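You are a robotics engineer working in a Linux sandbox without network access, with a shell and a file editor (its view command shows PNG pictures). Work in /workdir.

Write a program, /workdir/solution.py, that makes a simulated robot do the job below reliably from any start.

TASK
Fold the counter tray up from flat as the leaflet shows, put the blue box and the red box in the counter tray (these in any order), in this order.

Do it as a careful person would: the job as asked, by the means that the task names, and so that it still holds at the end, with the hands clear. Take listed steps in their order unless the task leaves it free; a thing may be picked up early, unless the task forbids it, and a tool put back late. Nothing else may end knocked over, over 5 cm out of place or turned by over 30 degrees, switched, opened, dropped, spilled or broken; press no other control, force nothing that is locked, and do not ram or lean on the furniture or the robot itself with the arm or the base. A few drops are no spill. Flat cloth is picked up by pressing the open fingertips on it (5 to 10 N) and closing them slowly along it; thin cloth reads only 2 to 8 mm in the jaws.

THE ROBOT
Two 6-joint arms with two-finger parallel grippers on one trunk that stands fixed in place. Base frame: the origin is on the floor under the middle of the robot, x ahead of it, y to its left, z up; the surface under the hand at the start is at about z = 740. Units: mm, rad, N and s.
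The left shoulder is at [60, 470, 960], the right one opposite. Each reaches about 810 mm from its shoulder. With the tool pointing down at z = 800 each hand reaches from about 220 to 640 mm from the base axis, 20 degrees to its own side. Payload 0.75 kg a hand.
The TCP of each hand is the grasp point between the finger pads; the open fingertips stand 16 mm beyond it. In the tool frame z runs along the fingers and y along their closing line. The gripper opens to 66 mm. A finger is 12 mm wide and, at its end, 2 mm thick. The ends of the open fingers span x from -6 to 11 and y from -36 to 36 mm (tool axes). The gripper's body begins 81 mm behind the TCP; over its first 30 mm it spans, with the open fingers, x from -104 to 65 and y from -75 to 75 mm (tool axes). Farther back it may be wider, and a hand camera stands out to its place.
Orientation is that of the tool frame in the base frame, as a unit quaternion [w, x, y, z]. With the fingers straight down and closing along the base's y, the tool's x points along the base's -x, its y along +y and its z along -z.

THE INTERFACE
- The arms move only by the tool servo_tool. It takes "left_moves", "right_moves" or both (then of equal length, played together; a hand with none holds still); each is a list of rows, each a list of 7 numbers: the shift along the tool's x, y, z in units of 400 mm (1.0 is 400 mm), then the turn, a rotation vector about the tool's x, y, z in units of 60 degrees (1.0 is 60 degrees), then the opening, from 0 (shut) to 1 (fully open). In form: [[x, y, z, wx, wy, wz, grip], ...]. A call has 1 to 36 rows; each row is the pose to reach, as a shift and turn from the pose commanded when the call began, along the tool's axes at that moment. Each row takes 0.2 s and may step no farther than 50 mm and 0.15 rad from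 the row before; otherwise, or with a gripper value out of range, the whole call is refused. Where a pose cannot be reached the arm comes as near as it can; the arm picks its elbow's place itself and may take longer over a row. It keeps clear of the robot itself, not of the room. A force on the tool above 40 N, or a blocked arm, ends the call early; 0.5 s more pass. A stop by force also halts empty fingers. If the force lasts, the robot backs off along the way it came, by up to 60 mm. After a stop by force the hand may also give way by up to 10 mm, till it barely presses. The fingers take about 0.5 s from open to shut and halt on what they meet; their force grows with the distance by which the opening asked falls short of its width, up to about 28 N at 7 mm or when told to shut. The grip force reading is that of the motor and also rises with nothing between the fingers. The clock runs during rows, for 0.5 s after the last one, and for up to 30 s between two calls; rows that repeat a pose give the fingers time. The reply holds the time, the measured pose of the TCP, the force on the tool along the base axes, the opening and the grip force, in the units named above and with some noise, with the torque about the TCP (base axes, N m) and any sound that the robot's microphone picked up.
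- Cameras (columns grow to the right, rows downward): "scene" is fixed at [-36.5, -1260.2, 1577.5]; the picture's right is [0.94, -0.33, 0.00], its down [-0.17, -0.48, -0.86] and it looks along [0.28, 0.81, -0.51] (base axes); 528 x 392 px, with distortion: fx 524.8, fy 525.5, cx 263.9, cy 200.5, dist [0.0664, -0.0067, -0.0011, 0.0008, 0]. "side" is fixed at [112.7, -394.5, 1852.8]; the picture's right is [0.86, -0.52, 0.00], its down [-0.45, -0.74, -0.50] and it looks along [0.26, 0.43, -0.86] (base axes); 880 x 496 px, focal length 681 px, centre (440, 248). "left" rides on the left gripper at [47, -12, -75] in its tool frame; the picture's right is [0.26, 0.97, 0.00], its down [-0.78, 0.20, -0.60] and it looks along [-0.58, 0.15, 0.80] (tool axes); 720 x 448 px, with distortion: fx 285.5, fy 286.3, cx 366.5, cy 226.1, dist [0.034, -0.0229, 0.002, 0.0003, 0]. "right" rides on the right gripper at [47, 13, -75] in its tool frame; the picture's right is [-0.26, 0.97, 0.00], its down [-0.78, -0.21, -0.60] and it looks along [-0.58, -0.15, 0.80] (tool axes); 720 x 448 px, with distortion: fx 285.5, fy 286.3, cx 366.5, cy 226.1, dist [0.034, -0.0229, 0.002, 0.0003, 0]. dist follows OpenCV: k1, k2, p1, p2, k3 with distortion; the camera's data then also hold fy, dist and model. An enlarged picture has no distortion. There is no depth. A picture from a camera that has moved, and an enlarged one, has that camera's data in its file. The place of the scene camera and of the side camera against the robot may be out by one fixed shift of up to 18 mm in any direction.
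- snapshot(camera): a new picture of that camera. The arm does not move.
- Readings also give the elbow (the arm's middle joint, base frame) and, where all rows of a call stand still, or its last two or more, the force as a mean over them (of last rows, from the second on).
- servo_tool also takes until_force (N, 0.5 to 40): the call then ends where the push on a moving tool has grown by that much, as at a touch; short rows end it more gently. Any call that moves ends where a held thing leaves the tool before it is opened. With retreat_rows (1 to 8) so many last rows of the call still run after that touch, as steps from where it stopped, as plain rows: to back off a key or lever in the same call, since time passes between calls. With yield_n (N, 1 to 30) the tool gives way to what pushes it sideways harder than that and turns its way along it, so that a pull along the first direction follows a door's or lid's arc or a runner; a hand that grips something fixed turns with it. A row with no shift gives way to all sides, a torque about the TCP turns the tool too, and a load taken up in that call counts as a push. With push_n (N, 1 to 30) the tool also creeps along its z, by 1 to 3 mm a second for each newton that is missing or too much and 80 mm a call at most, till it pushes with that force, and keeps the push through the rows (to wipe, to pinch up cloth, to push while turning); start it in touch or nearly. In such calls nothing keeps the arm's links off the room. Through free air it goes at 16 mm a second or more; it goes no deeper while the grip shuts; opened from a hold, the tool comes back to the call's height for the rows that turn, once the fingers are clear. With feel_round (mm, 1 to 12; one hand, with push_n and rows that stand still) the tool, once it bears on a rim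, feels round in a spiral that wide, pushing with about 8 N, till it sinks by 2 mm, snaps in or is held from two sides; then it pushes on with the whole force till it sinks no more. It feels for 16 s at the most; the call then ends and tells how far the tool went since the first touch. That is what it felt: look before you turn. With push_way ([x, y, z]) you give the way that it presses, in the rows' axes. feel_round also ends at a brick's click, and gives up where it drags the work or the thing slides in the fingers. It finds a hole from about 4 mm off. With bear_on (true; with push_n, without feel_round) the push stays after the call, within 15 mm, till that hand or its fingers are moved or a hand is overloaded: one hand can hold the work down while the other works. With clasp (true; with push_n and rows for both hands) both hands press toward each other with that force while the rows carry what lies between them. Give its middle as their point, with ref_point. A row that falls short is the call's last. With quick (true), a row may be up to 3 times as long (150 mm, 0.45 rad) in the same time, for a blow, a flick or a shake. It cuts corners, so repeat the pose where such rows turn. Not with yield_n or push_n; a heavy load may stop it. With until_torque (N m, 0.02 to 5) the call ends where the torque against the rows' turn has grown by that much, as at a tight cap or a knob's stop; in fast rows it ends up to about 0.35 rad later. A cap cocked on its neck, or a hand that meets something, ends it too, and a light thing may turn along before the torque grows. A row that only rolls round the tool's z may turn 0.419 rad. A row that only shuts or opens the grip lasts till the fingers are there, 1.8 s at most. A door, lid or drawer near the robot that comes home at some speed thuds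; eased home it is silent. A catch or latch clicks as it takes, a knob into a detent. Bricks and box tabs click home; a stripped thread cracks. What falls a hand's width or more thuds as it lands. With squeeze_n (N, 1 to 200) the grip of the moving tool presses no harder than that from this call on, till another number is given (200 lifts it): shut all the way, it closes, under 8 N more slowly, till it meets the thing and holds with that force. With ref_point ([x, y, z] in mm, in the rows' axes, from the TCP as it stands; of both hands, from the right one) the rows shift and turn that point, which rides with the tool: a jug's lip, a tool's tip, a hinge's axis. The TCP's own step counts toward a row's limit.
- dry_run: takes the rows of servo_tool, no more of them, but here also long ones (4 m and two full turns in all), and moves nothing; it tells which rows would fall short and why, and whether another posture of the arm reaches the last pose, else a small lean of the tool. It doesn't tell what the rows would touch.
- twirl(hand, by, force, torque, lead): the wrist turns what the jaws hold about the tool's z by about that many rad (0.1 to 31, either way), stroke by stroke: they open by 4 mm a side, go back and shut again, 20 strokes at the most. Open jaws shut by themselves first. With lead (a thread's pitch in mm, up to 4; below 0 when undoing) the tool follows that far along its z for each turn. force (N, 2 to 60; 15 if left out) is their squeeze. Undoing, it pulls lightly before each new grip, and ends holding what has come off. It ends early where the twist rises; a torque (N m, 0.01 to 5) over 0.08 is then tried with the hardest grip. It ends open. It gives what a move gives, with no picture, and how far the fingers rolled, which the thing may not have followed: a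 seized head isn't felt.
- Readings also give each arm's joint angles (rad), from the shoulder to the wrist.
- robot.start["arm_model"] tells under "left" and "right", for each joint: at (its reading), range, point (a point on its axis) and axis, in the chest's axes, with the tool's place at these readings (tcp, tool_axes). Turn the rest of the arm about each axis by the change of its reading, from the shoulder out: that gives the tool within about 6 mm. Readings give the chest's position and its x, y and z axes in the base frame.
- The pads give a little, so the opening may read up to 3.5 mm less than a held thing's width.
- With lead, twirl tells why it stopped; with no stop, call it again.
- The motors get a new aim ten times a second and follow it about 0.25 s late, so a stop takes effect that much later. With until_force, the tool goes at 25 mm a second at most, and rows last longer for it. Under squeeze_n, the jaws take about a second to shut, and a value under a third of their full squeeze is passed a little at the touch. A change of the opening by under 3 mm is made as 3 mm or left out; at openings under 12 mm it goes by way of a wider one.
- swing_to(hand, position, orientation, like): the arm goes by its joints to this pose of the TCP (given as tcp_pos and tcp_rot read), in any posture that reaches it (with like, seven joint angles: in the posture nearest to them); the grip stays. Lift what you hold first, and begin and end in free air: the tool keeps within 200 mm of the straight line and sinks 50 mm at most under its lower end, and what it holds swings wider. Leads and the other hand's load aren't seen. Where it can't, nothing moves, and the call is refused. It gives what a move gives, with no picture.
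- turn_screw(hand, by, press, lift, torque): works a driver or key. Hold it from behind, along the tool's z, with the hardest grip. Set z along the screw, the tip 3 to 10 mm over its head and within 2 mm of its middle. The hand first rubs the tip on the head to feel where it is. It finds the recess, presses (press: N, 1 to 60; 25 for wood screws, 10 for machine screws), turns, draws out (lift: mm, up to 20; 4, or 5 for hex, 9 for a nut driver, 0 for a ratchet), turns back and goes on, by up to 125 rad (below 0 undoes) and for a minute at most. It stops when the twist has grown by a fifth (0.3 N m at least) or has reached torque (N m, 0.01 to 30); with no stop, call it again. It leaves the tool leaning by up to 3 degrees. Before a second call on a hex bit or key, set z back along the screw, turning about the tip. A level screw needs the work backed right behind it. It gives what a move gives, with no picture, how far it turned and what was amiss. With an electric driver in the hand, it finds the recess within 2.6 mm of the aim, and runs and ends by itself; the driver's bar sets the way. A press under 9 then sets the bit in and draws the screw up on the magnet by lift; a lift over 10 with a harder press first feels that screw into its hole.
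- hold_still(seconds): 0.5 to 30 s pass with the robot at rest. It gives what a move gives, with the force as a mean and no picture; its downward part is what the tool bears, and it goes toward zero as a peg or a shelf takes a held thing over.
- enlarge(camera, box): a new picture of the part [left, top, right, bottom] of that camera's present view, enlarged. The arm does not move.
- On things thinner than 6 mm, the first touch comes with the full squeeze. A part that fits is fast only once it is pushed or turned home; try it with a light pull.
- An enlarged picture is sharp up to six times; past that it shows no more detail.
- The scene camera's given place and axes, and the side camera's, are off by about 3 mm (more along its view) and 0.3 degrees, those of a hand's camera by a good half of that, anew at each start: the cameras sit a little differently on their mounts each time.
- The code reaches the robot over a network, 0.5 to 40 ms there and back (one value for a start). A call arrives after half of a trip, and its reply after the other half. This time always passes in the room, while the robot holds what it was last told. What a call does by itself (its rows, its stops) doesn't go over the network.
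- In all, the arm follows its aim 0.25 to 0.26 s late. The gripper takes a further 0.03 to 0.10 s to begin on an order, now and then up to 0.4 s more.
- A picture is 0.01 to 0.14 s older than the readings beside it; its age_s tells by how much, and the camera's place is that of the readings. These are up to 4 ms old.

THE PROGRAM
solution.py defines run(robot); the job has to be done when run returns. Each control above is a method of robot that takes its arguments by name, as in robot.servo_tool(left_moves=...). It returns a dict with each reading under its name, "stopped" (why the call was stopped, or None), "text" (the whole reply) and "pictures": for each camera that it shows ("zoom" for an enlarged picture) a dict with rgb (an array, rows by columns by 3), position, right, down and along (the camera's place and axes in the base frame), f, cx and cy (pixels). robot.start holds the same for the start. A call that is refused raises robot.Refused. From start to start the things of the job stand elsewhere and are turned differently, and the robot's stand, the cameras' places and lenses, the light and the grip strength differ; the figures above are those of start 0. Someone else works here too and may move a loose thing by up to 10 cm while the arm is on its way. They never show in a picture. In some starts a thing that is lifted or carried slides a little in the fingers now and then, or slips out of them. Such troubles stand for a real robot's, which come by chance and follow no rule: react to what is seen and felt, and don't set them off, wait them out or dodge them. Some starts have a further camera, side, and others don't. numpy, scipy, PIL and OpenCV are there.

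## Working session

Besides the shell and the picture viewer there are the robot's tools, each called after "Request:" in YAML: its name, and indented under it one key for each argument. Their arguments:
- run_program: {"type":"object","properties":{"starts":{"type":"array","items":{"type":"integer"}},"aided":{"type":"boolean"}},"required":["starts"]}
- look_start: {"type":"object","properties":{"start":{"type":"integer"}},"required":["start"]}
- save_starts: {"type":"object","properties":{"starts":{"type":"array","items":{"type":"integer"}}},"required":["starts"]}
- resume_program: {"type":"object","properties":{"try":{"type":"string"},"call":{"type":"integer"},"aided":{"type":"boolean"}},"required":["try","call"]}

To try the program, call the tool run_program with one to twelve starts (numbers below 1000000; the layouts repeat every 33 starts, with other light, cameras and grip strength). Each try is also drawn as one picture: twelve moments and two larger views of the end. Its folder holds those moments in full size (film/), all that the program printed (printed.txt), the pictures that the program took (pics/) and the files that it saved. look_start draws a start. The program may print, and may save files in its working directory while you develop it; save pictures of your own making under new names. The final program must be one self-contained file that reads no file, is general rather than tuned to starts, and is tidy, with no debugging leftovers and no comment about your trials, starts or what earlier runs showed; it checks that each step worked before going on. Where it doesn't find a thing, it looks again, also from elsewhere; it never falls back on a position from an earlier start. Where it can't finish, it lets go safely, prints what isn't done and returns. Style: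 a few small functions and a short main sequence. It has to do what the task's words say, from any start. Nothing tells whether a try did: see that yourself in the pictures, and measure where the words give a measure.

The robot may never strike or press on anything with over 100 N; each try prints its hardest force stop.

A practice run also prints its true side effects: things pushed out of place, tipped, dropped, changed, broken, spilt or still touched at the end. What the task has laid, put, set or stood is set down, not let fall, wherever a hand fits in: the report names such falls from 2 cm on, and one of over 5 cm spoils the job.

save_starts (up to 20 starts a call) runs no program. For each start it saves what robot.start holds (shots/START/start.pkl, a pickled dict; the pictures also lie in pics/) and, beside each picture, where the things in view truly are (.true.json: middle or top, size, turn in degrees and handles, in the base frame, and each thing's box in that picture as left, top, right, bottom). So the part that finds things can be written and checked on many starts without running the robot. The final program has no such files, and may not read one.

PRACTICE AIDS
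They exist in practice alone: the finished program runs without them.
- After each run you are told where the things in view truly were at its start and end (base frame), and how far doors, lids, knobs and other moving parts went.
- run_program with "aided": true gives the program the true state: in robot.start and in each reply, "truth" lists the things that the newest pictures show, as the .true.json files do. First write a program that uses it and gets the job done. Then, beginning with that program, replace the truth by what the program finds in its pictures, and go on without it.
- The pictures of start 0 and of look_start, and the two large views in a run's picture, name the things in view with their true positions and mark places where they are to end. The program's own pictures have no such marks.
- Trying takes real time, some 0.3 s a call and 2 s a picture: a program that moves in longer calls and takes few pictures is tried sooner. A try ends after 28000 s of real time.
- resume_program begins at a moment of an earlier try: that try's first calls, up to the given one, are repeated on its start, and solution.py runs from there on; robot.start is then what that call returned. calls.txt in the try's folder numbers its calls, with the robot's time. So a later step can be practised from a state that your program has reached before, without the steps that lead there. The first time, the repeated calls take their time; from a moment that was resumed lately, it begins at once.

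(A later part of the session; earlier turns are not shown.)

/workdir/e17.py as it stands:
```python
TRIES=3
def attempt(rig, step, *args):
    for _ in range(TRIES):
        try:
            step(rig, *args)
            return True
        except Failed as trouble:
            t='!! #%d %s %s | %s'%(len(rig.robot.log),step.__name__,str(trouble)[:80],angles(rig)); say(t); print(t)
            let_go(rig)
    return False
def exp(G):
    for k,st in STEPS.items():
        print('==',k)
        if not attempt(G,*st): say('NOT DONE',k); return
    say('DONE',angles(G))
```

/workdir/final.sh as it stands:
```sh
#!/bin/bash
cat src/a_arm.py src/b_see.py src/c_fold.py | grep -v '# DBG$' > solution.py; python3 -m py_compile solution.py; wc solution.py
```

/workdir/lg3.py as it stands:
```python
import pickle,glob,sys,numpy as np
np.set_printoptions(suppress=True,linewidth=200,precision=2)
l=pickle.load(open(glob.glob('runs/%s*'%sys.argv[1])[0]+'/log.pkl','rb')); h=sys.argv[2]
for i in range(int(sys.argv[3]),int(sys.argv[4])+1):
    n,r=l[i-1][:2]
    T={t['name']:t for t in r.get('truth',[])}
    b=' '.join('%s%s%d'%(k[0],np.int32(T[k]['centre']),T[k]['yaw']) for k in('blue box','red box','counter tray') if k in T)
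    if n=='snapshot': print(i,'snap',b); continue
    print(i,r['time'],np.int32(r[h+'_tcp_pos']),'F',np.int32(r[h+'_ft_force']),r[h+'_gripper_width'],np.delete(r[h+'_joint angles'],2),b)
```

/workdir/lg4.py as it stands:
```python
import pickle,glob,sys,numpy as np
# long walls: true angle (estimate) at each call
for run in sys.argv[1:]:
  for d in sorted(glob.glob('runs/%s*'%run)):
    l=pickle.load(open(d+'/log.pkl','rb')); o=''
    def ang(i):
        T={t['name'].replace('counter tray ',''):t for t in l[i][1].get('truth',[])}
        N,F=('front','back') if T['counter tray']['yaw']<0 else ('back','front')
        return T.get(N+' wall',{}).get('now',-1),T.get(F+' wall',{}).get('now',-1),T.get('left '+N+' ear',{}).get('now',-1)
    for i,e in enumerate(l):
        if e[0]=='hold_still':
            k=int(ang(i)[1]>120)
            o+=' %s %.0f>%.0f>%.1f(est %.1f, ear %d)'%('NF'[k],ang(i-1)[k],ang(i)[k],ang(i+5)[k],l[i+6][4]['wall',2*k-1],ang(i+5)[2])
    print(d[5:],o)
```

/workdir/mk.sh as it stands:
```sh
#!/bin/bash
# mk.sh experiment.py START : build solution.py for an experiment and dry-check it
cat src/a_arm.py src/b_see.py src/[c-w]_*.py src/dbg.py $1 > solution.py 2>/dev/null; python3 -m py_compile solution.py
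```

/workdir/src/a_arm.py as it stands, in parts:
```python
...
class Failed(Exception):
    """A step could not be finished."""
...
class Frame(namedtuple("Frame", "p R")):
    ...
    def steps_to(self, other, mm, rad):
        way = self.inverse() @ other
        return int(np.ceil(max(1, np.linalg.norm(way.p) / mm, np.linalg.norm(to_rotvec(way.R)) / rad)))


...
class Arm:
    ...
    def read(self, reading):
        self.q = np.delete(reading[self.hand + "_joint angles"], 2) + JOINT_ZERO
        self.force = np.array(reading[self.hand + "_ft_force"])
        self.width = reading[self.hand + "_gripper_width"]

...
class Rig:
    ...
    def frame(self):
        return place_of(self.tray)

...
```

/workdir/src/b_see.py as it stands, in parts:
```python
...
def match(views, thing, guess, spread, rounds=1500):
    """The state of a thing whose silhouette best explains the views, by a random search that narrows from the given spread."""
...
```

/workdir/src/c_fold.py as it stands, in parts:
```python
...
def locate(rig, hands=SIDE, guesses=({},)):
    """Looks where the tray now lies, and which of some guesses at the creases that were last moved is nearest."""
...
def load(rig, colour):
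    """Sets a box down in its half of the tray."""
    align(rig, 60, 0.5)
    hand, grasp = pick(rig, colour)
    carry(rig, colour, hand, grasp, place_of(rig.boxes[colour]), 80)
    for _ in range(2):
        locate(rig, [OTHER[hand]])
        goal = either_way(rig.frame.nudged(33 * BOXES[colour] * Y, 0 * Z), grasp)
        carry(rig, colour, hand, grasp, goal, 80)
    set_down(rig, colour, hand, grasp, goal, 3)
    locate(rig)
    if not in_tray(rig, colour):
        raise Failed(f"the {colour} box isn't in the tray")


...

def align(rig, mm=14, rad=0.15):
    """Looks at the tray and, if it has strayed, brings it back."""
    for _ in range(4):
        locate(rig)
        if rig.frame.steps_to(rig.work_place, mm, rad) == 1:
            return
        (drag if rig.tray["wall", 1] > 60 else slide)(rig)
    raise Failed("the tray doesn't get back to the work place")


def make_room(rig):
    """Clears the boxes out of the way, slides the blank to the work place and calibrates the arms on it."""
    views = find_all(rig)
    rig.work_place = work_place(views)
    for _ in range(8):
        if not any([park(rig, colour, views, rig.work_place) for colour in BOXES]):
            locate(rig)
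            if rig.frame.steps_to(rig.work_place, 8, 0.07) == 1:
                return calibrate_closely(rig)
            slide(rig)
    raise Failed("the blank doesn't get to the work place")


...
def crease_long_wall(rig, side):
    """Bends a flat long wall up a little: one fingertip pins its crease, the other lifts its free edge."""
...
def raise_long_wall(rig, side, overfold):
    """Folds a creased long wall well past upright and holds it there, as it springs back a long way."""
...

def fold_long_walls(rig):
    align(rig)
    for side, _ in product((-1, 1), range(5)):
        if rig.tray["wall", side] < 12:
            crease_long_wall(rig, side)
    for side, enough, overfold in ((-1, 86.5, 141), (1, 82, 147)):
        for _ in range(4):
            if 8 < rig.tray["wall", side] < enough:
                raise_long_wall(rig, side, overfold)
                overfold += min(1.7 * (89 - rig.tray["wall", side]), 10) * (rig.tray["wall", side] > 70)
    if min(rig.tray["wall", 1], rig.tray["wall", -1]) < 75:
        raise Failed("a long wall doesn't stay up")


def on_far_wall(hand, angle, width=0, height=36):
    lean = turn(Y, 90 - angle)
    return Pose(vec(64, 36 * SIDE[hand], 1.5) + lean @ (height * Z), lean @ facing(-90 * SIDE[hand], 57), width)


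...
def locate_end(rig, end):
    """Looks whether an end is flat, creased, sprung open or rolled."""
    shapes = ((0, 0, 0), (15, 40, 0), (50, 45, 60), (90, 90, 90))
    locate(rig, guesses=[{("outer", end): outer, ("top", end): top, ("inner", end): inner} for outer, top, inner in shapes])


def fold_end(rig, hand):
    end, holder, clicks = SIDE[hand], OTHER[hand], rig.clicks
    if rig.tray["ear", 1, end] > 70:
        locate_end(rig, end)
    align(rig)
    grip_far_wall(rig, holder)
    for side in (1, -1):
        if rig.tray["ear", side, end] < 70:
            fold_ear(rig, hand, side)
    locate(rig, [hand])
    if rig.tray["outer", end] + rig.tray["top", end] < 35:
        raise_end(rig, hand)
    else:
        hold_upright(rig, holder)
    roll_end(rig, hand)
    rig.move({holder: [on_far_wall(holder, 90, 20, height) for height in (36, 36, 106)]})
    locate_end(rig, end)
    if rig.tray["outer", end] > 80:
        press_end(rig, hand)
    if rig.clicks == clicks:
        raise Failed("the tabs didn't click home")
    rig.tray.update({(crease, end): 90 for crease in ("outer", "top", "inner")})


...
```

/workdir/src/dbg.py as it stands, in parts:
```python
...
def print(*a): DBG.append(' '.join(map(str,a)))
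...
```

Request:
run_program:
  starts: [7,9,10,11]
  aided: true

```text
start 7: the program ran to its end; ended at 576 s after 268 calls; force stops 0; side effects: none; picture: runs/053_start7/film.png
truly, at the start (base frame, mm): counter tray middle [396.0, 39.0, 741.0], turned -49.0 degrees; blue box middle [349.0, 474.0, 761.0], turned 72.0 degrees; counter tray inside top [399.0, 41.0, 743.0], turned -49.0 degrees; red box middle [315.0, -180.0, 761.0], turned 179.0 degrees; counter tray front wall middle [325.0, -22.0, 741.0], turned to 0.0 degrees (shut 90.0, open 0.0); counter tray left back ear middle [390.0, 186.0, 741.0], turned to 0.0 degrees (shut 90.0, open 0.0); counter tray left front ear middle [251.0, 67.0, 741.0], turned to 0.0 degrees (shut 90.0, open 0.0); counter tray left inner wall middle [276.0, 178.0, 741.0], turned to 0.0 degrees (shut 90.0, open 0.0); counter tray left wall top middle [297.0, 154.0, 741.0], turned to 0.0 degrees (shut 90.0, open 0.0); counter tray left outer wall middle [318.0, 130.0, 741.0], turned to 0.0 degrees (shut 90.0, open 0.0); counter tray right front ear middle [402.0, -109.0, 741.0], turned to 0.0 degrees (shut 90.0, open 0.0); counter tray back wall middle [466.0, 99.0, 741.0], turned to 0.0 degrees (shut 90.0, open 0.0); counter tray right outer wall middle [474.0, -53.0, 741.0], turned to 0.0 degrees (shut 90.0, open 0.0); counter tray right wall top middle [495.0, -77.0, 741.0], turned to 0.0 degrees (shut 90.0, open 0.0); counter tray right inner wall middle [516.0, -101.0, 741.0], turned to 0.0 degrees (shut 90.0, open 0.0); counter tray right back ear middle [541.0, 10.0, 741.0], turned to 0.0 degrees (shut 90.0, open 0.0)
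truly, at the end (base frame, mm): counter tray middle [389.0, 18.0, 741.0], turned -84.0 degrees; blue box middle [388.0, 55.0, 764.0], turned -174.0 degrees; counter tray inside top [393.0, 18.0, 743.0], turned -84.0 degrees; red box middle [391.0, -19.0, 764.0], turned -174.0 degrees; counter tray left wall top middle [380.0, 105.0, 799.0], turned to 92.1 degrees (shut 90.0, open 0.0); counter tray right wall top middle [397.0, -69.0, 799.0], turned to 91.6 degrees (shut 90.0, open 0.0); counter tray left outer wall middle [380.0, 109.0, 771.0], turned to 89.5 degrees (shut 90.0, open 0.0); counter tray left back ear middle [415.0, 109.0, 769.0], turned to 89.6 degrees (shut 90.0, open 0.0); counter tray left inner wall middle [380.0, 101.0, 771.0], turned to 87.2 degrees (shut 90.0, open 0.0); counter tray right outer wall middle [397.0, -73.0, 771.0], turned to 89.5 degrees (shut 90.0, open 0.0); counter tray right front ear middle [362.0, -73.0, 769.0], turned to 89.6 degrees (shut 90.0, open 0.0); counter tray right inner wall middle [397.0, -66.0, 771.0], turned to 87.7 degrees (shut 90.0, open 0.0); counter tray left front ear middle [345.0, 102.0, 769.0], turned to 89.6 degrees (shut 90.0, open 0.0); counter tray right back ear middle [432.0, -66.0, 769.0], turned to 89.6 degrees (shut 90.0, open 0.0); counter tray back wall middle [452.0, 24.0, 771.0], turned to 90.6 degrees (shut 90.0, open 0.0); counter tray front wall middle [325.0, 12.0, 771.0], turned to 90.2 degrees (shut 90.0, open 0.0)
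truly, parts that move: counter tray front wall turns from 90 (shut) to 0 (open) degrees: 0 at the start, 0 to 147.4 on the way, 90.2 at the end; counter tray left back ear turns from 90 (shut) to 0 (open) degrees: 0 at the start, -22.5 to 172 on the way, 89.6 at the end; counter tray left front ear turns from 90 (shut) to 0 (open) degrees: 0 at the start, -30.5 to 172 on the way, 89.6 at the end; counter tray left inner wall turns from 90 (shut) to 0 (open) degrees: 0 at the start, 0 to 100.8 on the way, 87.2 at the end; counter tray left wall top turns from 90 (shut) to 0 (open) degrees: 0 at the start, 0 to 99 on the way, 92.1 at the end; counter tray left outer wall turns from 90 (shut) to 0 (open) degrees: 0 at the start, 0 to 90.5 on the way, 89.5 at the end; counter tray right front ear turns from 90 (shut) to 0 (open) degrees: 0 at the start, -30.5 to 172 on the way, 89.6 at the end; counter tray back wall turns from 90 (shut) to 0 (open) degrees: 0 at the start, 0 to 144.3 on the way, 90.6 at the end
DONE N90 F91 L[90,90|90,92,87] R[90,90|90,92,88] @-6,-5,1 6 t0

start 9: the program ran to its end; ended at 679 s after 318 calls; force stops 0; side effects: none; picture: runs/053_start9/film.png
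truly, at the start (base frame, mm): counter tray middle [406.0, 126.0, 741.0], turned -119.0 degrees; blue box middle [345.0, 405.0, 761.0], turned 150.0 degrees; counter tray inside top [410.0, 124.0, 743.0], turned -119.0 degrees; red box middle [391.0, -178.0, 761.0], turned -147.0 degrees; counter tray left front ear middle [381.0, 272.0, 741.0], turned to 0.0 degrees (shut 90.0, open 0.0); counter tray right inner wall middle [318.0, -35.0, 741.0], turned to 0.0 degrees (shut 90.0, open 0.0); counter tray right wall top middle [333.0, -7.0, 741.0], turned to 0.0 degrees (shut 90.0, open 0.0); counter tray right outer wall middle [349.0, 21.0, 741.0], turned to 0.0 degrees (shut 90.0, open 0.0); counter tray right front ear middle [270.0, 69.0, 741.0], turned to 0.0 degrees (shut 90.0, open 0.0); counter tray front wall middle [325.0, 171.0, 741.0], turned to 0.0 degrees (shut 90.0, open 0.0); counter tray right back ear middle [431.0, -19.0, 741.0], turned to 0.0 degrees (shut 90.0, open 0.0); counter tray left wall top middle [479.0, 260.0, 741.0], turned to 0.0 degrees (shut 90.0, open 0.0); counter tray left outer wall middle [464.0, 232.0, 741.0], turned to 0.0 degrees (shut 90.0, open 0.0); counter tray left inner wall middle [495.0, 288.0, 741.0], turned to 0.0 degrees (shut 90.0, open 0.0); counter tray back wall middle [488.0, 82.0, 741.0], turned to 0.0 degrees (shut 90.0, open 0.0); counter tray left back ear middle [542.0, 184.0, 741.0], turned to 0.0 degrees (shut 90.0, open 0.0)
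truly, at the end (base frame, mm): counter tray middle [389.0, 19.0, 741.0], turned -91.0 degrees; blue box middle [389.0, 52.0, 764.0], turned 180.0 degrees; red box middle [391.0, -17.0, 764.0], turned 179.0 degrees; counter tray left wall top middle [390.0, 107.0, 799.0], turned to 91.7 degrees (shut 90.0, open 0.0); counter tray right wall top middle [388.0, -68.0, 799.0], turned to 92.1 degrees (shut 90.0, open 0.0); counter tray left outer wall middle [390.0, 110.0, 771.0], turned to 89.5 degrees (shut 90.0, open 0.0); counter tray right outer wall middle [388.0, -72.0, 771.0], turned to 89.5 degrees (shut 90.0, open 0.0); counter tray left inner wall middle [390.0, 103.0, 771.0], turned to 87.6 degrees (shut 90.0, open 0.0); counter tray right inner wall middle [388.0, -65.0, 771.0], turned to 87.1 degrees (shut 90.0, open 0.0); counter tray left front ear middle [355.0, 107.0, 769.0], turned to 89.6 degrees (shut 90.0, open 0.0); counter tray right back ear middle [423.0, -69.0, 769.0], turned to 89.6 degrees (shut 90.0, open 0.0); counter tray right front ear middle [353.0, -68.0, 769.0], turned to 89.6 degrees (shut 90.0, open 0.0); counter tray left back ear middle [425.0, 107.0, 769.0], turned to 89.6 degrees (shut 90.0, open 0.0); counter tray front wall middle [325.0, 20.0, 771.0], turned to 90.4 degrees (shut 90.0, open 0.0); counter tray back wall middle [453.0, 19.0, 771.0], turned to 90.6 degrees (shut 90.0, open 0.0); counter tray leaflet middle [706.0, 177.0, 873.0], turned -95.0 degrees
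truly, parts that move: counter tray left front ear turns from 90 (shut) to 0 (open) degrees: 0 at the start, -71.5 to 172 on the way, 89.6 at the end; counter tray right inner wall turns from 90 (shut) to 0 (open) degrees: 0 at the start, 0 to 108.9 on the way, 87.1 at the end; counter tray right wall top turns from 90 (shut) to 0 (open) degrees: 0 at the start, 0 to 99.6 on the way, 92.1 at the end; counter tray right outer wall turns from 90 (shut) to 0 (open) degrees: 0 at the start, 0 to 90.5 on the way, 89.5 at the end; counter tray right front ear turns from 90 (shut) to 0 (open) degrees: 0 at the start, -71.5 to 172 on the way, 89.6 at the end; counter tray front wall turns from 90 (shut) to 0 (open) degrees: 0 at the start, 0 to 158.7 on the way, 90.4 at the end; counter tray right back ear turns from 90 (shut) to 0 (open) degrees: 0 at the start, -27.9 to 172 on the way, 89.6 at the end; counter tray left wall top turns from 90 (shut) to 0 (open) degrees: 0 at the start, 0 to 99.5 on the way, 91.7 at the end
DONE N90 F91 L[90,90|90,92,88] R[90,90|90,92,87] @2,3,1 -1 t0

start 10: the program ran to its end; ended at 646 s after 296 calls; force stops 0; side effects: none; picture: runs/053_start10/film.png
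truly, at the start (base frame, mm): counter tray middle [391.0, 109.0, 741.0], turned 137.0 degrees; blue box middle [294.0, 371.0, 761.0], turned -160.0 degrees; counter tray inside top [388.0, 106.0, 743.0], turned 137.0 degrees; red box middle [415.0, -224.0, 761.0], turned -150.0 degrees; counter tray left back ear middle [413.0, -37.0, 741.0], turned to 0.0 degrees (shut 90.0, open 0.0); counter tray right front ear middle [368.0, 255.0, 741.0], turned to 0.0 degrees (shut 90.0, open 0.0); counter tray back wall middle [327.0, 41.0, 741.0], turned to 0.0 degrees (shut 90.0, open 0.0); counter tray front wall middle [454.0, 178.0, 741.0], turned to 0.0 degrees (shut 90.0, open 0.0); counter tray left outer wall middle [479.0, 28.0, 741.0], turned to 0.0 degrees (shut 90.0, open 0.0); counter tray left wall top middle [502.0, 6.0, 741.0], turned to 0.0 degrees (shut 90.0, open 0.0); counter tray left inner wall middle [526.0, -16.0, 741.0], turned to 0.0 degrees (shut 90.0, open 0.0); counter tray right outer wall middle [302.0, 191.0, 741.0], turned to 0.0 degrees (shut 90.0, open 0.0); counter tray right wall top middle [279.0, 212.0, 741.0], turned to 0.0 degrees (shut 90.0, open 0.0); counter tray right inner wall middle [255.0, 234.0, 741.0], turned to 0.0 degrees (shut 90.0, open 0.0); counter tray right back ear middle [243.0, 120.0, 741.0], turned to 0.0 degrees (shut 90.0, open 0.0); counter tray left front ear middle [538.0, 98.0, 741.0], turned to 0.0 degrees (shut 90.0, open 0.0)
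truly, at the end (base frame, mm): counter tray middle [397.0, 18.0, 741.0], turned 89.0 degrees; blue box middle [398.0, 55.0, 764.0], turned 178.0 degrees; counter tray inside top [393.0, 18.0, 743.0], turned 89.0 degrees; red box middle [397.0, -17.0, 764.0], turned 179.0 degrees; counter tray right wall top middle [399.0, 106.0, 799.0], turned to 93.3 degrees (shut 90.0, open 0.0); counter tray left wall top middle [395.0, -69.0, 799.0], turned to 90.7 degrees (shut 90.0, open 0.0); counter tray right outer wall middle [399.0, 109.0, 771.0], turned to 89.5 degrees (shut 90.0, open 0.0); counter tray left outer wall middle [394.0, -73.0, 771.0], turned to 89.5 degrees (shut 90.0, open 0.0); counter tray right inner wall middle [398.0, 102.0, 770.0], turned to 86.0 degrees (shut 90.0, open 0.0); counter tray left inner wall middle [395.0, -66.0, 771.0], turned to 88.5 degrees (shut 90.0, open 0.0); counter tray left front ear middle [430.0, -70.0, 769.0], turned to 89.6 degrees (shut 90.0, open 0.0); counter tray right back ear middle [363.0, 107.0, 769.0], turned to 89.6 degrees (shut 90.0, open 0.0); counter tray right front ear middle [434.0, 105.0, 769.0], turned to 89.6 degrees (shut 90.0, open 0.0); counter tray left back ear middle [359.0, -69.0, 769.0], turned to 89.6 degrees (shut 90.0, open 0.0); counter tray back wall middle [333.0, 20.0, 771.0], turned to 90.6 degrees (shut 90.0, open 0.0); counter tray front wall middle [460.0, 17.0, 771.0], turned to 90.7 degrees (shut 90.0, open 0.0)
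truly, parts that move: counter tray left back ear turns from 90 (shut) to 0 (open) degrees: 0 at the start, -67.8 to 172 on the way, 89.6 at the end; counter tray right front ear turns from 90 (shut) to 0 (open) degrees: 0 at the start, -13.1 to 172 on the way, 89.6 at the end; counter tray back wall turns from 90 (shut) to 0 (open) degrees: 0 at the start, 0 to 157.6 on the way, 90.6 at the end; counter tray front wall turns from 90 (shut) to 0 (open) degrees: 0 at the start, 0 to 141 on the way, 90.7 at the end; counter tray left outer wall turns from 90 (shut) to 0 (open) degrees: 0 at the start, 0 to 90.4 on the way, 89.5 at the end; counter tray left wall top turns from 90 (shut) to 0 (open) degrees: 0 at the start, 0 to 98.2 on the way, 90.7 at the end; counter tray left inner wall turns from 90 (shut) to 0 (open) degrees: 0 at the start, 0 to 109.7 on the way, 88.5 at the end; counter tray right outer wall turns from 90 (shut) to 0 (open) degrees: 0 at the start, 0 to 90.4 on the way, 89.5 at the end
DONE N91 F91 L[90,90|90,93,86] R[90,90|90,91,88] @-1,-2,1 -1 t0

start 11: the program ran to its end; ended at 686 s after 317 calls; force stops 0; side effects: none; picture: runs/053_start11/film.png
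truly, at the start (base frame, mm): counter tray middle [474.0, 38.0, 741.0], turned -122.0 degrees; blue box middle [344.0, 326.0, 761.0], turned 21.0 degrees; counter tray inside top [477.0, 36.0, 743.0], turned -122.0 degrees; red box middle [455.0, -217.0, 761.0], turned 103.0 degrees; counter tray right inner wall middle [376.0, -118.0, 741.0], turned to 0.0 degrees (shut 90.0, open 0.0); counter tray right wall top middle [393.0, -91.0, 741.0], turned to 0.0 degrees (shut 90.0, open 0.0); counter tray right outer wall middle [410.0, -63.0, 741.0], turned to 0.0 degrees (shut 90.0, open 0.0); counter tray right front ear middle [334.0, -11.0, 741.0], turned to 0.0 degrees (shut 90.0, open 0.0); counter tray right back ear middle [490.0, -109.0, 741.0], turned to 0.0 degrees (shut 90.0, open 0.0); counter tray front wall middle [395.0, 88.0, 741.0], turned to 0.0 degrees (shut 90.0, open 0.0); counter tray left front ear middle [458.0, 185.0, 741.0], turned to 0.0 degrees (shut 90.0, open 0.0); counter tray back wall middle [553.0, -11.0, 741.0], turned to 0.0 degrees (shut 90.0, open 0.0); counter tray left outer wall middle [538.0, 140.0, 741.0], turned to 0.0 degrees (shut 90.0, open 0.0); counter tray left wall top middle [555.0, 167.0, 741.0], turned to 0.0 degrees (shut 90.0, open 0.0); counter tray left inner wall middle [572.0, 194.0, 741.0], turned to 0.0 degrees (shut 90.0, open 0.0); counter tray left back ear middle [613.0, 88.0, 741.0], turned to 0.0 degrees (shut 90.0, open 0.0)
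truly, at the end (base frame, mm): counter tray middle [397.0, 10.0, 741.0], turned -90.0 degrees; blue box middle [398.0, 45.0, 764.0], turned 1.0 degrees; red box middle [396.0, -25.0, 764.0], turned 0.0 degrees; counter tray left wall top middle [396.0, 98.0, 799.0], turned to 91.9 degrees (shut 90.0, open 0.0); counter tray right wall top middle [398.0, -77.0, 799.0], turned to 91.5 degrees (shut 90.0, open 0.0); counter tray left outer wall middle [396.0, 101.0, 771.0], turned to 89.5 degrees (shut 90.0, open 0.0); counter tray right outer wall middle [398.0, -81.0, 771.0], turned to 89.5 degrees (shut 90.0, open 0.0); counter tray left inner wall middle [396.0, 94.0, 771.0], turned to 87.4 degrees (shut 90.0, open 0.0); counter tray right inner wall middle [398.0, -74.0, 771.0], turned to 87.8 degrees (shut 90.0, open 0.0); counter tray left back ear middle [431.0, 98.0, 769.0], turned to 89.6 degrees (shut 90.0, open 0.0); counter tray right front ear middle [362.0, -78.0, 769.0], turned to 89.7 degrees (shut 90.0, open 0.0); counter tray left front ear middle [361.0, 98.0, 769.0], turned to 89.6 degrees (shut 90.0, open 0.0); counter tray right back ear middle [433.0, -77.0, 769.0], turned to 89.6 degrees (shut 90.0, open 0.0); counter tray back wall middle [461.0, 11.0, 771.0], turned to 90.7 degrees (shut 90.0, open 0.0); counter tray front wall middle [333.0, 10.0, 771.0], turned to 90.2 degrees (shut 90.0, open 0.0); long slit sleeve middle [407.0, -510.0, 786.0], turned -115.0 degrees
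truly, parts that move: counter tray right inner wall turns from 90 (shut) to 0 (open) degrees: 0 at the start, 0 to 109.4 on the way, 87.8 at the end; counter tray right wall top turns from 90 (shut) to 0 (open) degrees: 0 at the start, 0 to 98.7 on the way, 91.5 at the end; counter tray right outer wall turns from 90 (shut) to 0 (open) degrees: 0 at the start, 0 to 90.4 on the way, 89.5 at the end; counter tray right front ear turns from 90 (shut) to 0 (open) degrees: 0 at the start, -70.3 to 172 on the way, 89.7 at the end; counter tray right back ear turns from 90 (shut) to 0 (open) degrees: 0 at the start, -14.6 to 172 on the way, 89.6 at the end; counter tray front wall turns from 90 (shut) to 0 (open) degrees: 0 at the start, 0 to 158.3 on the way, 90.2 at the end; counter tray left front ear turns from 90 (shut) to 0 (open) degrees: 0 at the start, -70.3 to 172 on the way, 89.6 at the end; counter tray back wall turns from 90 (shut) to 0 (open) degrees: 0 at the start, 0 to 141.7 on the way, 90.7 at the end
!! #104 fold_long_walls left hand out of reach, approached as far as the arm can: row 3 (row 3: the arm  | N14 F11 L[-1,-1|0,0,0] R[1,0|0,1,1] @3,-1,1 -13 t0
DONE N90 F91 L[90,90|90,92,87] R[90,90|90,92,88] @3,-4,1 0 t0
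```

```bash
cd /workdir; python3 lg4.py 053; for s in 9 10 11; do grep -E "^(ear l -|roll l|rock l)" runs/053_start$s/dbg.txt | cut -c1-100; done; sed -n '/== fold up/,/^over/p' runs/053_start11/dbg.txt | sed 's/L\[.*\] //' | cut -c1-220
```

```text
053_start10  N 138>144>85.7(est 86.5, ear -8) N 146>158>94.1(est 95.0, ear -37) F 138>141>84.0(est 85.2, ear -37)
053_start11  N 137>142>84.6(est 85.3, ear -3) N 145>158>94.7(est 95.6, ear -39) F 138>142>84.5(est 85.5, ear -39)
053_start7  N 141>147>87.9(est 88.8, ear -14) F 137>144>85.9(est 86.9, ear -14)
053_start9  N 136>141>83.7(est 84.3, ear 0) N 145>159>94.9(est 95.4, ear -40) F 140>147>87.6(est 88.6, ear -40)
ear l -63,57,8 / -56,57,9 w7.4 err 3,1,0 F 6,-3,0 N89 F88 L[172,92|0,0,0] R[-40,-13|0,0,0] @3,4,2 -1
roll l 1,69,31 / 1,94,29 w24.8 err 2,1,1 F -5,8,-2 N89 F91 L[92,92|90,99,52] R[-38,-13|0,0,0] @2,5,2
rock l 1,77,19 / 1,92,21 w15.5 err 1,-1,7 F -8,13,4 N89 F91 L[90,90|90,72,100] R[-38,-13|1,0,0] @2,4
rock l 1,78,16 / 0,93,18 w15.2 err 0,0,4 F -3,8,2 N89 F91 L[90,90|90,78,101] R[-38,-13|1,0,0] @1,4,2
rock l 1,78,15 / 1,94,17 w15.5 err 1,0,3 F -9,14,3 N89 F91 L[90,90|90,80,99] R[-38,-13|1,0,0] @1,5,2
ear l -62,59,7 / -55,59,7 w6.8 err 4,3,-1 F 5,0,1 N92 F85 L[172,96|0,0,0] R[-38,-1|0,0,0] @1,-2,1 -1
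roll l -1,68,33 / -1,92,31 w24.5 err -1,0,3 F -9,10,4 N90 F90 L[90,90|89,98,52] R[-37,-1|0,0,0] @-1,
rock l -1,78,14 / -1,93,16 w14.5 err -1,0,2 F -10,11,2 N90 F91 L[90,90|90,80,99] R[-37,-1|1,0,0] @-1
ear l -64,58,8 / -58,58,8 w6.8 err 2,2,0 F 5,-4,-1 N87 F85 L[172,95|0,0,0] R[-40,-1|0,1,0] @5,-2,2 0
roll l -1,66,30 / -1,91,28 w25.3 err -1,-2,0 F -6,7,5 N87 F91 L[92,94|90,99,52] R[-38,-1|0,1,0] @1,-
rock l -2,80,9 / -2,94,10 w14.6 err -3,2,-4 F -8,12,2 N88 F91 L[90,90|90,81,98] R[-38,-1|0,1,0] @0,-
== fold up the long walls
#83 m0.005  -2.9 2.8 0.5
crease l -122,72,9 / -60,71,3 w62.1 err 1,0,0 F -9,4,20 N8 F0 @2,-3,2 -1 t0
crease l -110,72,37 / -63,71,4 w57.2 err 0,0,0 F -11,4,21 N38 F0 @2,-3,2 -1 t0
crease l -117,71,20 / -65,71,4 w54.5 err 0,0,1 F 3,-7,9 N19 F0 @3,-2,2 0 t0
#93 m0.004  -3.0 2.4 0.1 wa-+3
crease l 58,73,3 / 121,73,9 w63.1 err -1,1,0 F 13,-8,12 N15 F9 @2,-2,1 -1 t0
crease l 61,73,3 / 97,73,28 w43.9 err -6,2,-5 F 6,-6,10 N15 F12 @-1,-1,2 -1 t0
#102 m0.003  -3.0 2.0 -0.0 wa-+2
   >> left hand out of reach, approached as far as the arm can: row 3 (row 3: the arm would meet the robot's body; short by 6.0 mm and 0.0 rad)
!! #104 fold_long_walls left hand out of reach, approached as far as the arm can: row 3 (row 3: the arm  | N14 F11 @3,-1,1 -13 t0
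#109 m0.005  -3.2 2.6 -0.1
slid l 32,47,3 / 32,47,3 w0.0 err 0,5,0 F -9,12,14 N14 F11 @66,-47,1 -1 t0
slid r 100,-146,3 / 100,-146,3 w0.0 err 0,0,0 F -7,-3,14 N14 F11 @66,-47,1 -1 t0
#115 m0.003  -3.0 2.3 0.0 wa-+2
crease l 57,69,3 / 119,70,9 w61.9 err -2,0,0 F 13,-10,10 N14 F20 @3,-2,2 -1 t0
crease l 60,70,4 / 103,71,34 w52.8 err -3,2,-2 F 10,-9,9 N14 F49 @-2,-1,2 -1 t0
crease l 61,70,3 / 112,70,18 w52.4 err -2,1,-1 F -6,9,17 N14 F31 @-3,-1,2 -2 t0
#125 m0.005  -2.3 2.6 -0.0 wa-+2
over l -33,57,24 / 32,58,34 w65.9 err -4,2,-7 F -10,9,14 N137 F23 @7,0,1 -4 t0
```

```bash
cd /workdir && python3 lg3.py 053_start11 left 95 106 | sed 's/b\[.*c\[/c[/'; python3 lg3.py 053_start11 right 103 104 | sed 's/b\[.*c\[/c[/'; python3 lg3.py 052_start2 left 116 119 | sed 's/b\[.*c\[/c[/'
```

```text
95 125.3 [494  71 768] F [ 2 -2  2] 65.5 [ 0.72  1.11  0.71  0.06  1.31 -0.87] c[402   7 741]-91
96 126.6 [493  72 758] F [ 3  0 20] 65.4 [ 0.72  1.13  0.7   0.06  1.3  -0.88] c[402   7 741]-91
97 129.8 [489  72 763] F [12 -7 12] 63.1 [ 0.76  0.99  0.96 -0.04  1.07 -0.81] c[401   7 741]-91
98 134.1 [469  71 770] F [ 5 -6  9] 43.9 [ 0.92  0.79  1.48 -0.85  0.58 -0.04] c[398   8 742]-91
99 135.8 [472  69 833] F [ 0  1 -6] 45.0 [ 0.92  0.67  1.48 -0.74  0.66 -0.19] c[391  18 785]-99
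100 137.7 [400 173 956] F [ 0  0 -5] 65.9 [ 0.72  0.34  1.45 -0.01  1.33 -0.68] c[345  73 741]-103
101 snap c[345  73 741]-103
102 snap c[345  73 741]-103
103 140.9 [261 143 850] F [ 3 -7 -2] 65.9 [ 1.01  0.17  2.15  0.04  0.54 -0.86] c[345  73 741]-103
104 142.0 [261 142 777] F [ 1 -1  3] 65.9 [ 1.01  0.37  2.19  0.07  0.31 -0.89] c[345  73 741]-103
105 144.5 [260 145 882] F [ 0  0 -4] 65.9 [ 1.01  0.09  2.12  0.04  0.65 -0.85] c[345  73 741]-103
106 147.1 [260 144 884] F [ 1  0 -5] 65.9 [ 1.01  0.09  2.12  0.04  0.65 -0.85] c[345  73 741]-103
103 140.9 [349   3 850] F [2 2 4] 19.9 [ 0.95  0.53  1.65  0.48  0.44 -0.76] c[345  73 741]-103
104 142.0 [348   2 766] F [-4 -6  4] 19.9 [ 0.95  0.71  1.66  0.78  0.29 -1.09] c[345  73 741]-103
116 240.5 [484  61 798] F [ 0  1 17] 1.8 [ 0.59  0.84  1.27  0.74  0.83 -1.37] c[413  16 742]-89
117 241.2 [484  61 798] F [0 1 5] 1.8 [ 0.59  0.84  1.27  0.74  0.83 -1.37] c[413  16 742]-89
118 244.7 [471  52 867] F [ 0  0 -5] 19.8 [ 0.62  0.72  1.25  0.66  0.94 -1.25] c[400   9 742]-90
119 246.8 [413 181 957] F [ 8 -6  0] 66.1 [ 0.67  0.35  1.43  0.05  1.34 -0.73] c[400   9 742]-90
```

```bash
cd /workdir && python3 - <<'E'
import pickle
l=pickle.load(open('runs/053_start11/log.pkl','rb'))
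for i in (97,98,99,100):
    r=l[i-1][1]
    print(i,[(t['name'][13:],t['centre'],t.get('now',t.get('tilt'))) for t in r['truth'] if t['name'] in('counter tray','counter tray back wall','counter tray front wall','counter tray left outer wall','counter tray right outer wall')],r['left_grip_force'],[x for x in r['text'].split('\n') if 'heard' in x or 'stop' in x])
l=pickle.load(open('runs/052_start2/log.pkl','rb'))
E
grep -h -A1 "^crease l [56].*w4[0-9]" runs/05*/dbg.txt | sed 's/L\[.*\] //' | cut -c1-110 | grep -v '^--'; grep -h -c ^crease runs/05[1-3]*/dbg.txt | xargs
```

```text
97 [('', [401.0, 7.0, 741.0], 0), ('back wall', [494.0, 5.0, 746.0], 9.1), ('left outer wall', [404.0, 127.0, 742.0], 0.1), ('front wall', [309.0, 9.0, 749.0], 15.0), ('right outer wall', [398.0, -113.0, 742.0], 0.0)] 7.6 []
98 [('', [398.0, 8.0, 742.0], 0), ('back wall', [491.0, 6.0, 747.0], 11.6), ('left outer wall', [400.0, 128.0, 742.0], 0.1), ('front wall', [306.0, 9.0, 749.0], 15.0), ('right outer wall', [397.0, -112.0, 742.0], 0.0)] 0.1 []
99 [('', [391.0, 18.0, 785.0], 14), ('back wall', [482.0, 2.0, 791.0], 11.6), ('left outer wall', [410.0, 133.0, 813.0], 0.1), ('front wall', [300.0, 31.0, 792.0], 15.0), ('right outer wall', [372.0, -98.0, 758.0], 2.5)] 0.1 []
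100 [('', [345.0, 73.0, 741.0], 0), ('left outer wall', [372.0, 190.0, 742.0], 0.1), ('back wall', [435.0, 52.0, 747.0], 11.1), ('right outer wall', [317.0, -43.0, 742.0], 0.4), ('front wall', [255.0, 95.0, 749.0], 14.3)] 0.1 []
crease l 60,72,3 / 95,72,28 w42.9 err -7,1,-5 F 3,-4,10 N14 F0 @-4,2,2 -2 t0
#85 m0.005  4.6 -2.1 0.3 wa-+3
crease l 61,70,3 / 97,70,28 w44.4 err -6,0,-5 F 5,-7,10 N14 F7 @-5,2,2 -2 t0
#94 m0.005  4.6 -1.9 -0.5 wa-+4
crease l 61,71,4 / 98,71,29 w44.4 err -6,1,-5 F 6,-6,10 N15 F7 @-2,2,2 0 t0
#79 m0.005  0.6 -2.7 -0.5 wa-+4
crease l 60,71,3 / 95,71,27 w42.6 err -8,1,-6 F 4,-7,9 N15 F3 @-1,2,2 1 t0
#90 m0.005  1.0 -2.0 -0.0 wa-+5
crease l 60,70,4 / 97,70,29 w44.3 err -7,1,-4 F 5,-2,7 N15 F6 @-4,1,2 2 t0
#99 m0.005  1.6 -1.1 -0.4 wa-+5
crease l 61,70,4 / 97,70,29 w43.5 err -6,-1,-4 F 3,-6,10 N16 F6 @-11,4,2 -3 t0
#104 m0.005  9.6 -3.1 0.6 wa-+3
crease l 60,68,3 / 96,68,28 w43.2 err -7,0,-5 F 5,-5,11 N14 F0 @-4,1,2 -1 t0
#79 m0.004  4.0 -1.1 -0.3 wa-+2
crease l 60,69,4 / 96,69,29 w43.5 err -7,0,-5 F 7,-7,8 N14 F6 @-4,1,2 -1 t0
#88 m0.005  4.9 -1.2 -0.1 wa-+3
crease l 66,72,3 / 107,71,15 w43.6 err -5,0,-2 F -9,12,19 N15 F13 @1,3,13 3 t11
#85 m0.005  -1.0 -2.1 0.0 wa-+3
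crease l 63,72,3 / 99,72,28 w43.7 err -6,1,-5 F 7,-5,9 N14 F4 @-2,5,2 -1 t0
#101 m0.004  0.6 -4.8 -0.4 wa-+3
crease l 62,69,4 / 97,70,28 w42.5 err -7,0,-5 F 3,-4,10 N15 F8 @-7,3,2 -2 t0
#103 m0.004  8.5 -3.5 0.6 wa-+4
crease l 62,70,3 / 99,70,28 w45.0 err -6,1,-5 F 4,-6,10 N15 F7 @0,-2,2 2 t0
#80 m0.005  -1.4 1.5 -0.1 wa-+4
crease l 61,69,3 / 97,69,28 w43.7 err -6,0,-5 F 1,-4,11 N15 F7 @-5,-4,2 -2 t0
#99 m0.005  4.9 3.0 -0.1 wa-+5
crease l 62,69,4 / 96,69,28 w42.2 err -7,0,-5 F 5,-5,9 N16 F7 @-5,0,2 0 t0
#100 m0.005  4.6 0.1 0.7
crease l 60,71,2 / 96,71,27 w43.2 err -9,1,-6 F 0,-1,13 N12 F0 @4,-2,2 1 t0
#79 m0.005  -3.1 3.5 0.8 wa+-2 wa-+3
crease l 58,72,3 / 95,72,28 w44.4 err -7,2,-6 F 3,-4,10 N12 F8 @0,-3,2 1 t0
#88 m0.005  -3.3 3.1 0.2 wa-+3
crease l 60,72,3 / 96,73,29 w44.0 err -5,1,-5 F 5,-7,8 N15 F7 @-7,-5,2 3 t0
#79 m0.004  5.9 6.2 0.8 wa-+5
crease l 63,70,4 / 98,71,28 w42.4 err -5,0,-5 F 4,-6,10 N13 F7 @-8,-2,2 -1 t0
#81 m0.005  7.1 2.1 0.2 wa-+5
crease l 61,73,3 / 99,73,29 w45.5 err -6,1,-5 F 6,-7,10 N15 F7 @-1,0,2 0 t0
#95 m0.005  1.4 1.8 0.1 wa-+2
crease l 61,73,3 / 97,73,28 w43.9 err -6,2,-5 F 6,-6,10 N15 F12 @-1,-1,2 -1 t0
#102 m0.003  -3.0 2.0 -0.0 wa-+2
crease l 59,71,3 / 96,71,29 w45.2 err -6,1,-5 F 5,-7,8 N15 F9 @-6,-5,2 3 t0
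#79 m0.004  6.2 5.1 0.1 wa-+5
crease l 58,70,3 / 95,70,29 w45.1 err -9,0,-5 F 2,-3,12 N14 F2 @1,4,2 0 t0
#93 m0.004  -2.4 -4.3 0.0 wa-+5
crease l 62,73,3 / 97,73,27 w42.5 err -7,1,-6 F 4,-4,10 N14 F7 @-2,4,2 0 t0
#102 m0.004  -2.0 -4.2 0.1 wa-+4
10 6 8 8 8 8 8 10 8 8 8 8 8 10
```

```bash
cd /workdir && cat > lg7.py <<'E'
import pickle,glob,sys,re,numpy as np
for run in sys.argv[1:]:
  for d in sorted(glob.glob('runs/%s*'%run)):
    l=pickle.load(open(d+'/log.pkl','rb')); L=open(d+'/dbg.txt').read().split('\n'); o=''; last=None; flag=False
    f=lambda i:'%d,%d,%d'%tuple(round(l[i][4][k]) for k in('x','y','yaw'))
    for x in L:
        m=re.match(r'#(\d+) m',x)
        if m:
            if flag: o+=(' | '+f(last) if not o.endswith(f(last)) else '')+' > '+f(int(m[1]))
            last=int(m[1]); flag=False
        if x.startswith('slid'): flag=True
    print(d[5:],o)
E
python3 lg7.py 051 052 053
```

```text
051_start0  | 458,-6,-16 > 400,9,-4 > 397,12,-1
051_start1  | 348,147,59 > 374,86,35 > 397,14,4
051_start18  | 469,140,-73 > 445,91,-48 > 406,23,-8 > 397,12,-1
051_start3  | 562,282,-5 > 483,135,-5 > 416,28,-4 > 400,12,-2
052_start2  | 466,242,19 > 427,89,18 > 400,15,1
052_start4  | 447,85,-38 > 408,20,-9 > 398,9,-2
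052_start5  | 364,146,0 > 379,21,-1 > 379,11,0
052_start6  | 444,16,18 > 403,10,6 > 398,11,2
052_start7  | 401,43,41 > 404,7,5 > 399,10,3
052_start8  | 469,148,-7 > 413,28,-5 > 395,11,-1
053_start10  | 392,108,47 > 400,19,4 > 396,9,0
053_start11  | 471,41,-32 > 410,14,-10 > 402,12,-3 > 394,10,-1 | 342,76,-13 > 392,17,-1
053_start7  | 402,42,41 > 403,9,6 > 399,9,2
053_start9  | 404,121,-29 > 385,20,-5 > 379,8,0
```

```bash
cd /workdir && cat > rep.py <<'E'
class Src:
    def __init__(s,f): s.f=f; s.s=open(f).read()
    def __call__(s,a,b):
        assert s.s.count(a)==1,(s.s.count(a),a)
        s.s=s.s.replace(a,b)
    def between(s,a,b,new):
        i=s.s.index(a); j=s.s.index(b,i+1) if b else len(s.s)
        s.s=s.s[:i]+new+s.s[j:]
    def save(s): open(s.f,'w').write(s.s)
E
python3 - <<'E'
from rep import Src
rep=Src('src/c_fold.py')
rep.between('def align(rig','def make_room','''def align(rig, mm=14, rad=0.15):
    """Brings the tray back to the work place, if it was seen to have strayed."""
    for _ in range(5):
        if rig.frame.steps_to(rig.work_place, mm, rad) == 1:
            return
        (drag if rig.tray["wall", 1] > 60 else slide)(rig)
        locate(rig)
    raise Failed("the tray doesn't get back to the work place")


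''')
rep.between('def fold_long_walls','def on_far_wall','''def fold_long_walls(rig):
    locate(rig)
    align(rig, 10, 0.08)
    for side, _ in product((-1, 1), range(5)):
        if rig.tray["wall", side] < 12:
            crease_long_wall(rig, side)
            align(rig)
    for (side, enough), overfold in product(((-1, 86), (1, 82)), (147, 143, 147, 151)):
        if 8 < rig.tray["wall", side] < enough:
            raise_long_wall(rig, side, overfold)
            align(rig, 18)
    if min(rig.tray["wall", 1], rig.tray["wall", -1]) < 75:
        raise Failed("a long wall doesn't stay up")


''')
rep('''    align(rig, 60, 0.5)
''','''    locate(rig)
    align(rig, 60, 0.5)
''')
rep('''    if rig.tray["ear", 1, end] > 70:
        locate_end(rig, end)
    align(rig)
''','''    if rig.tray["ear", -1, end] > 70:
        locate_end(rig, end)
    else:
        locate(rig)
    align(rig)
''')
rep.save()
E
./mk.sh e17.py
```

```text
(no output)
```

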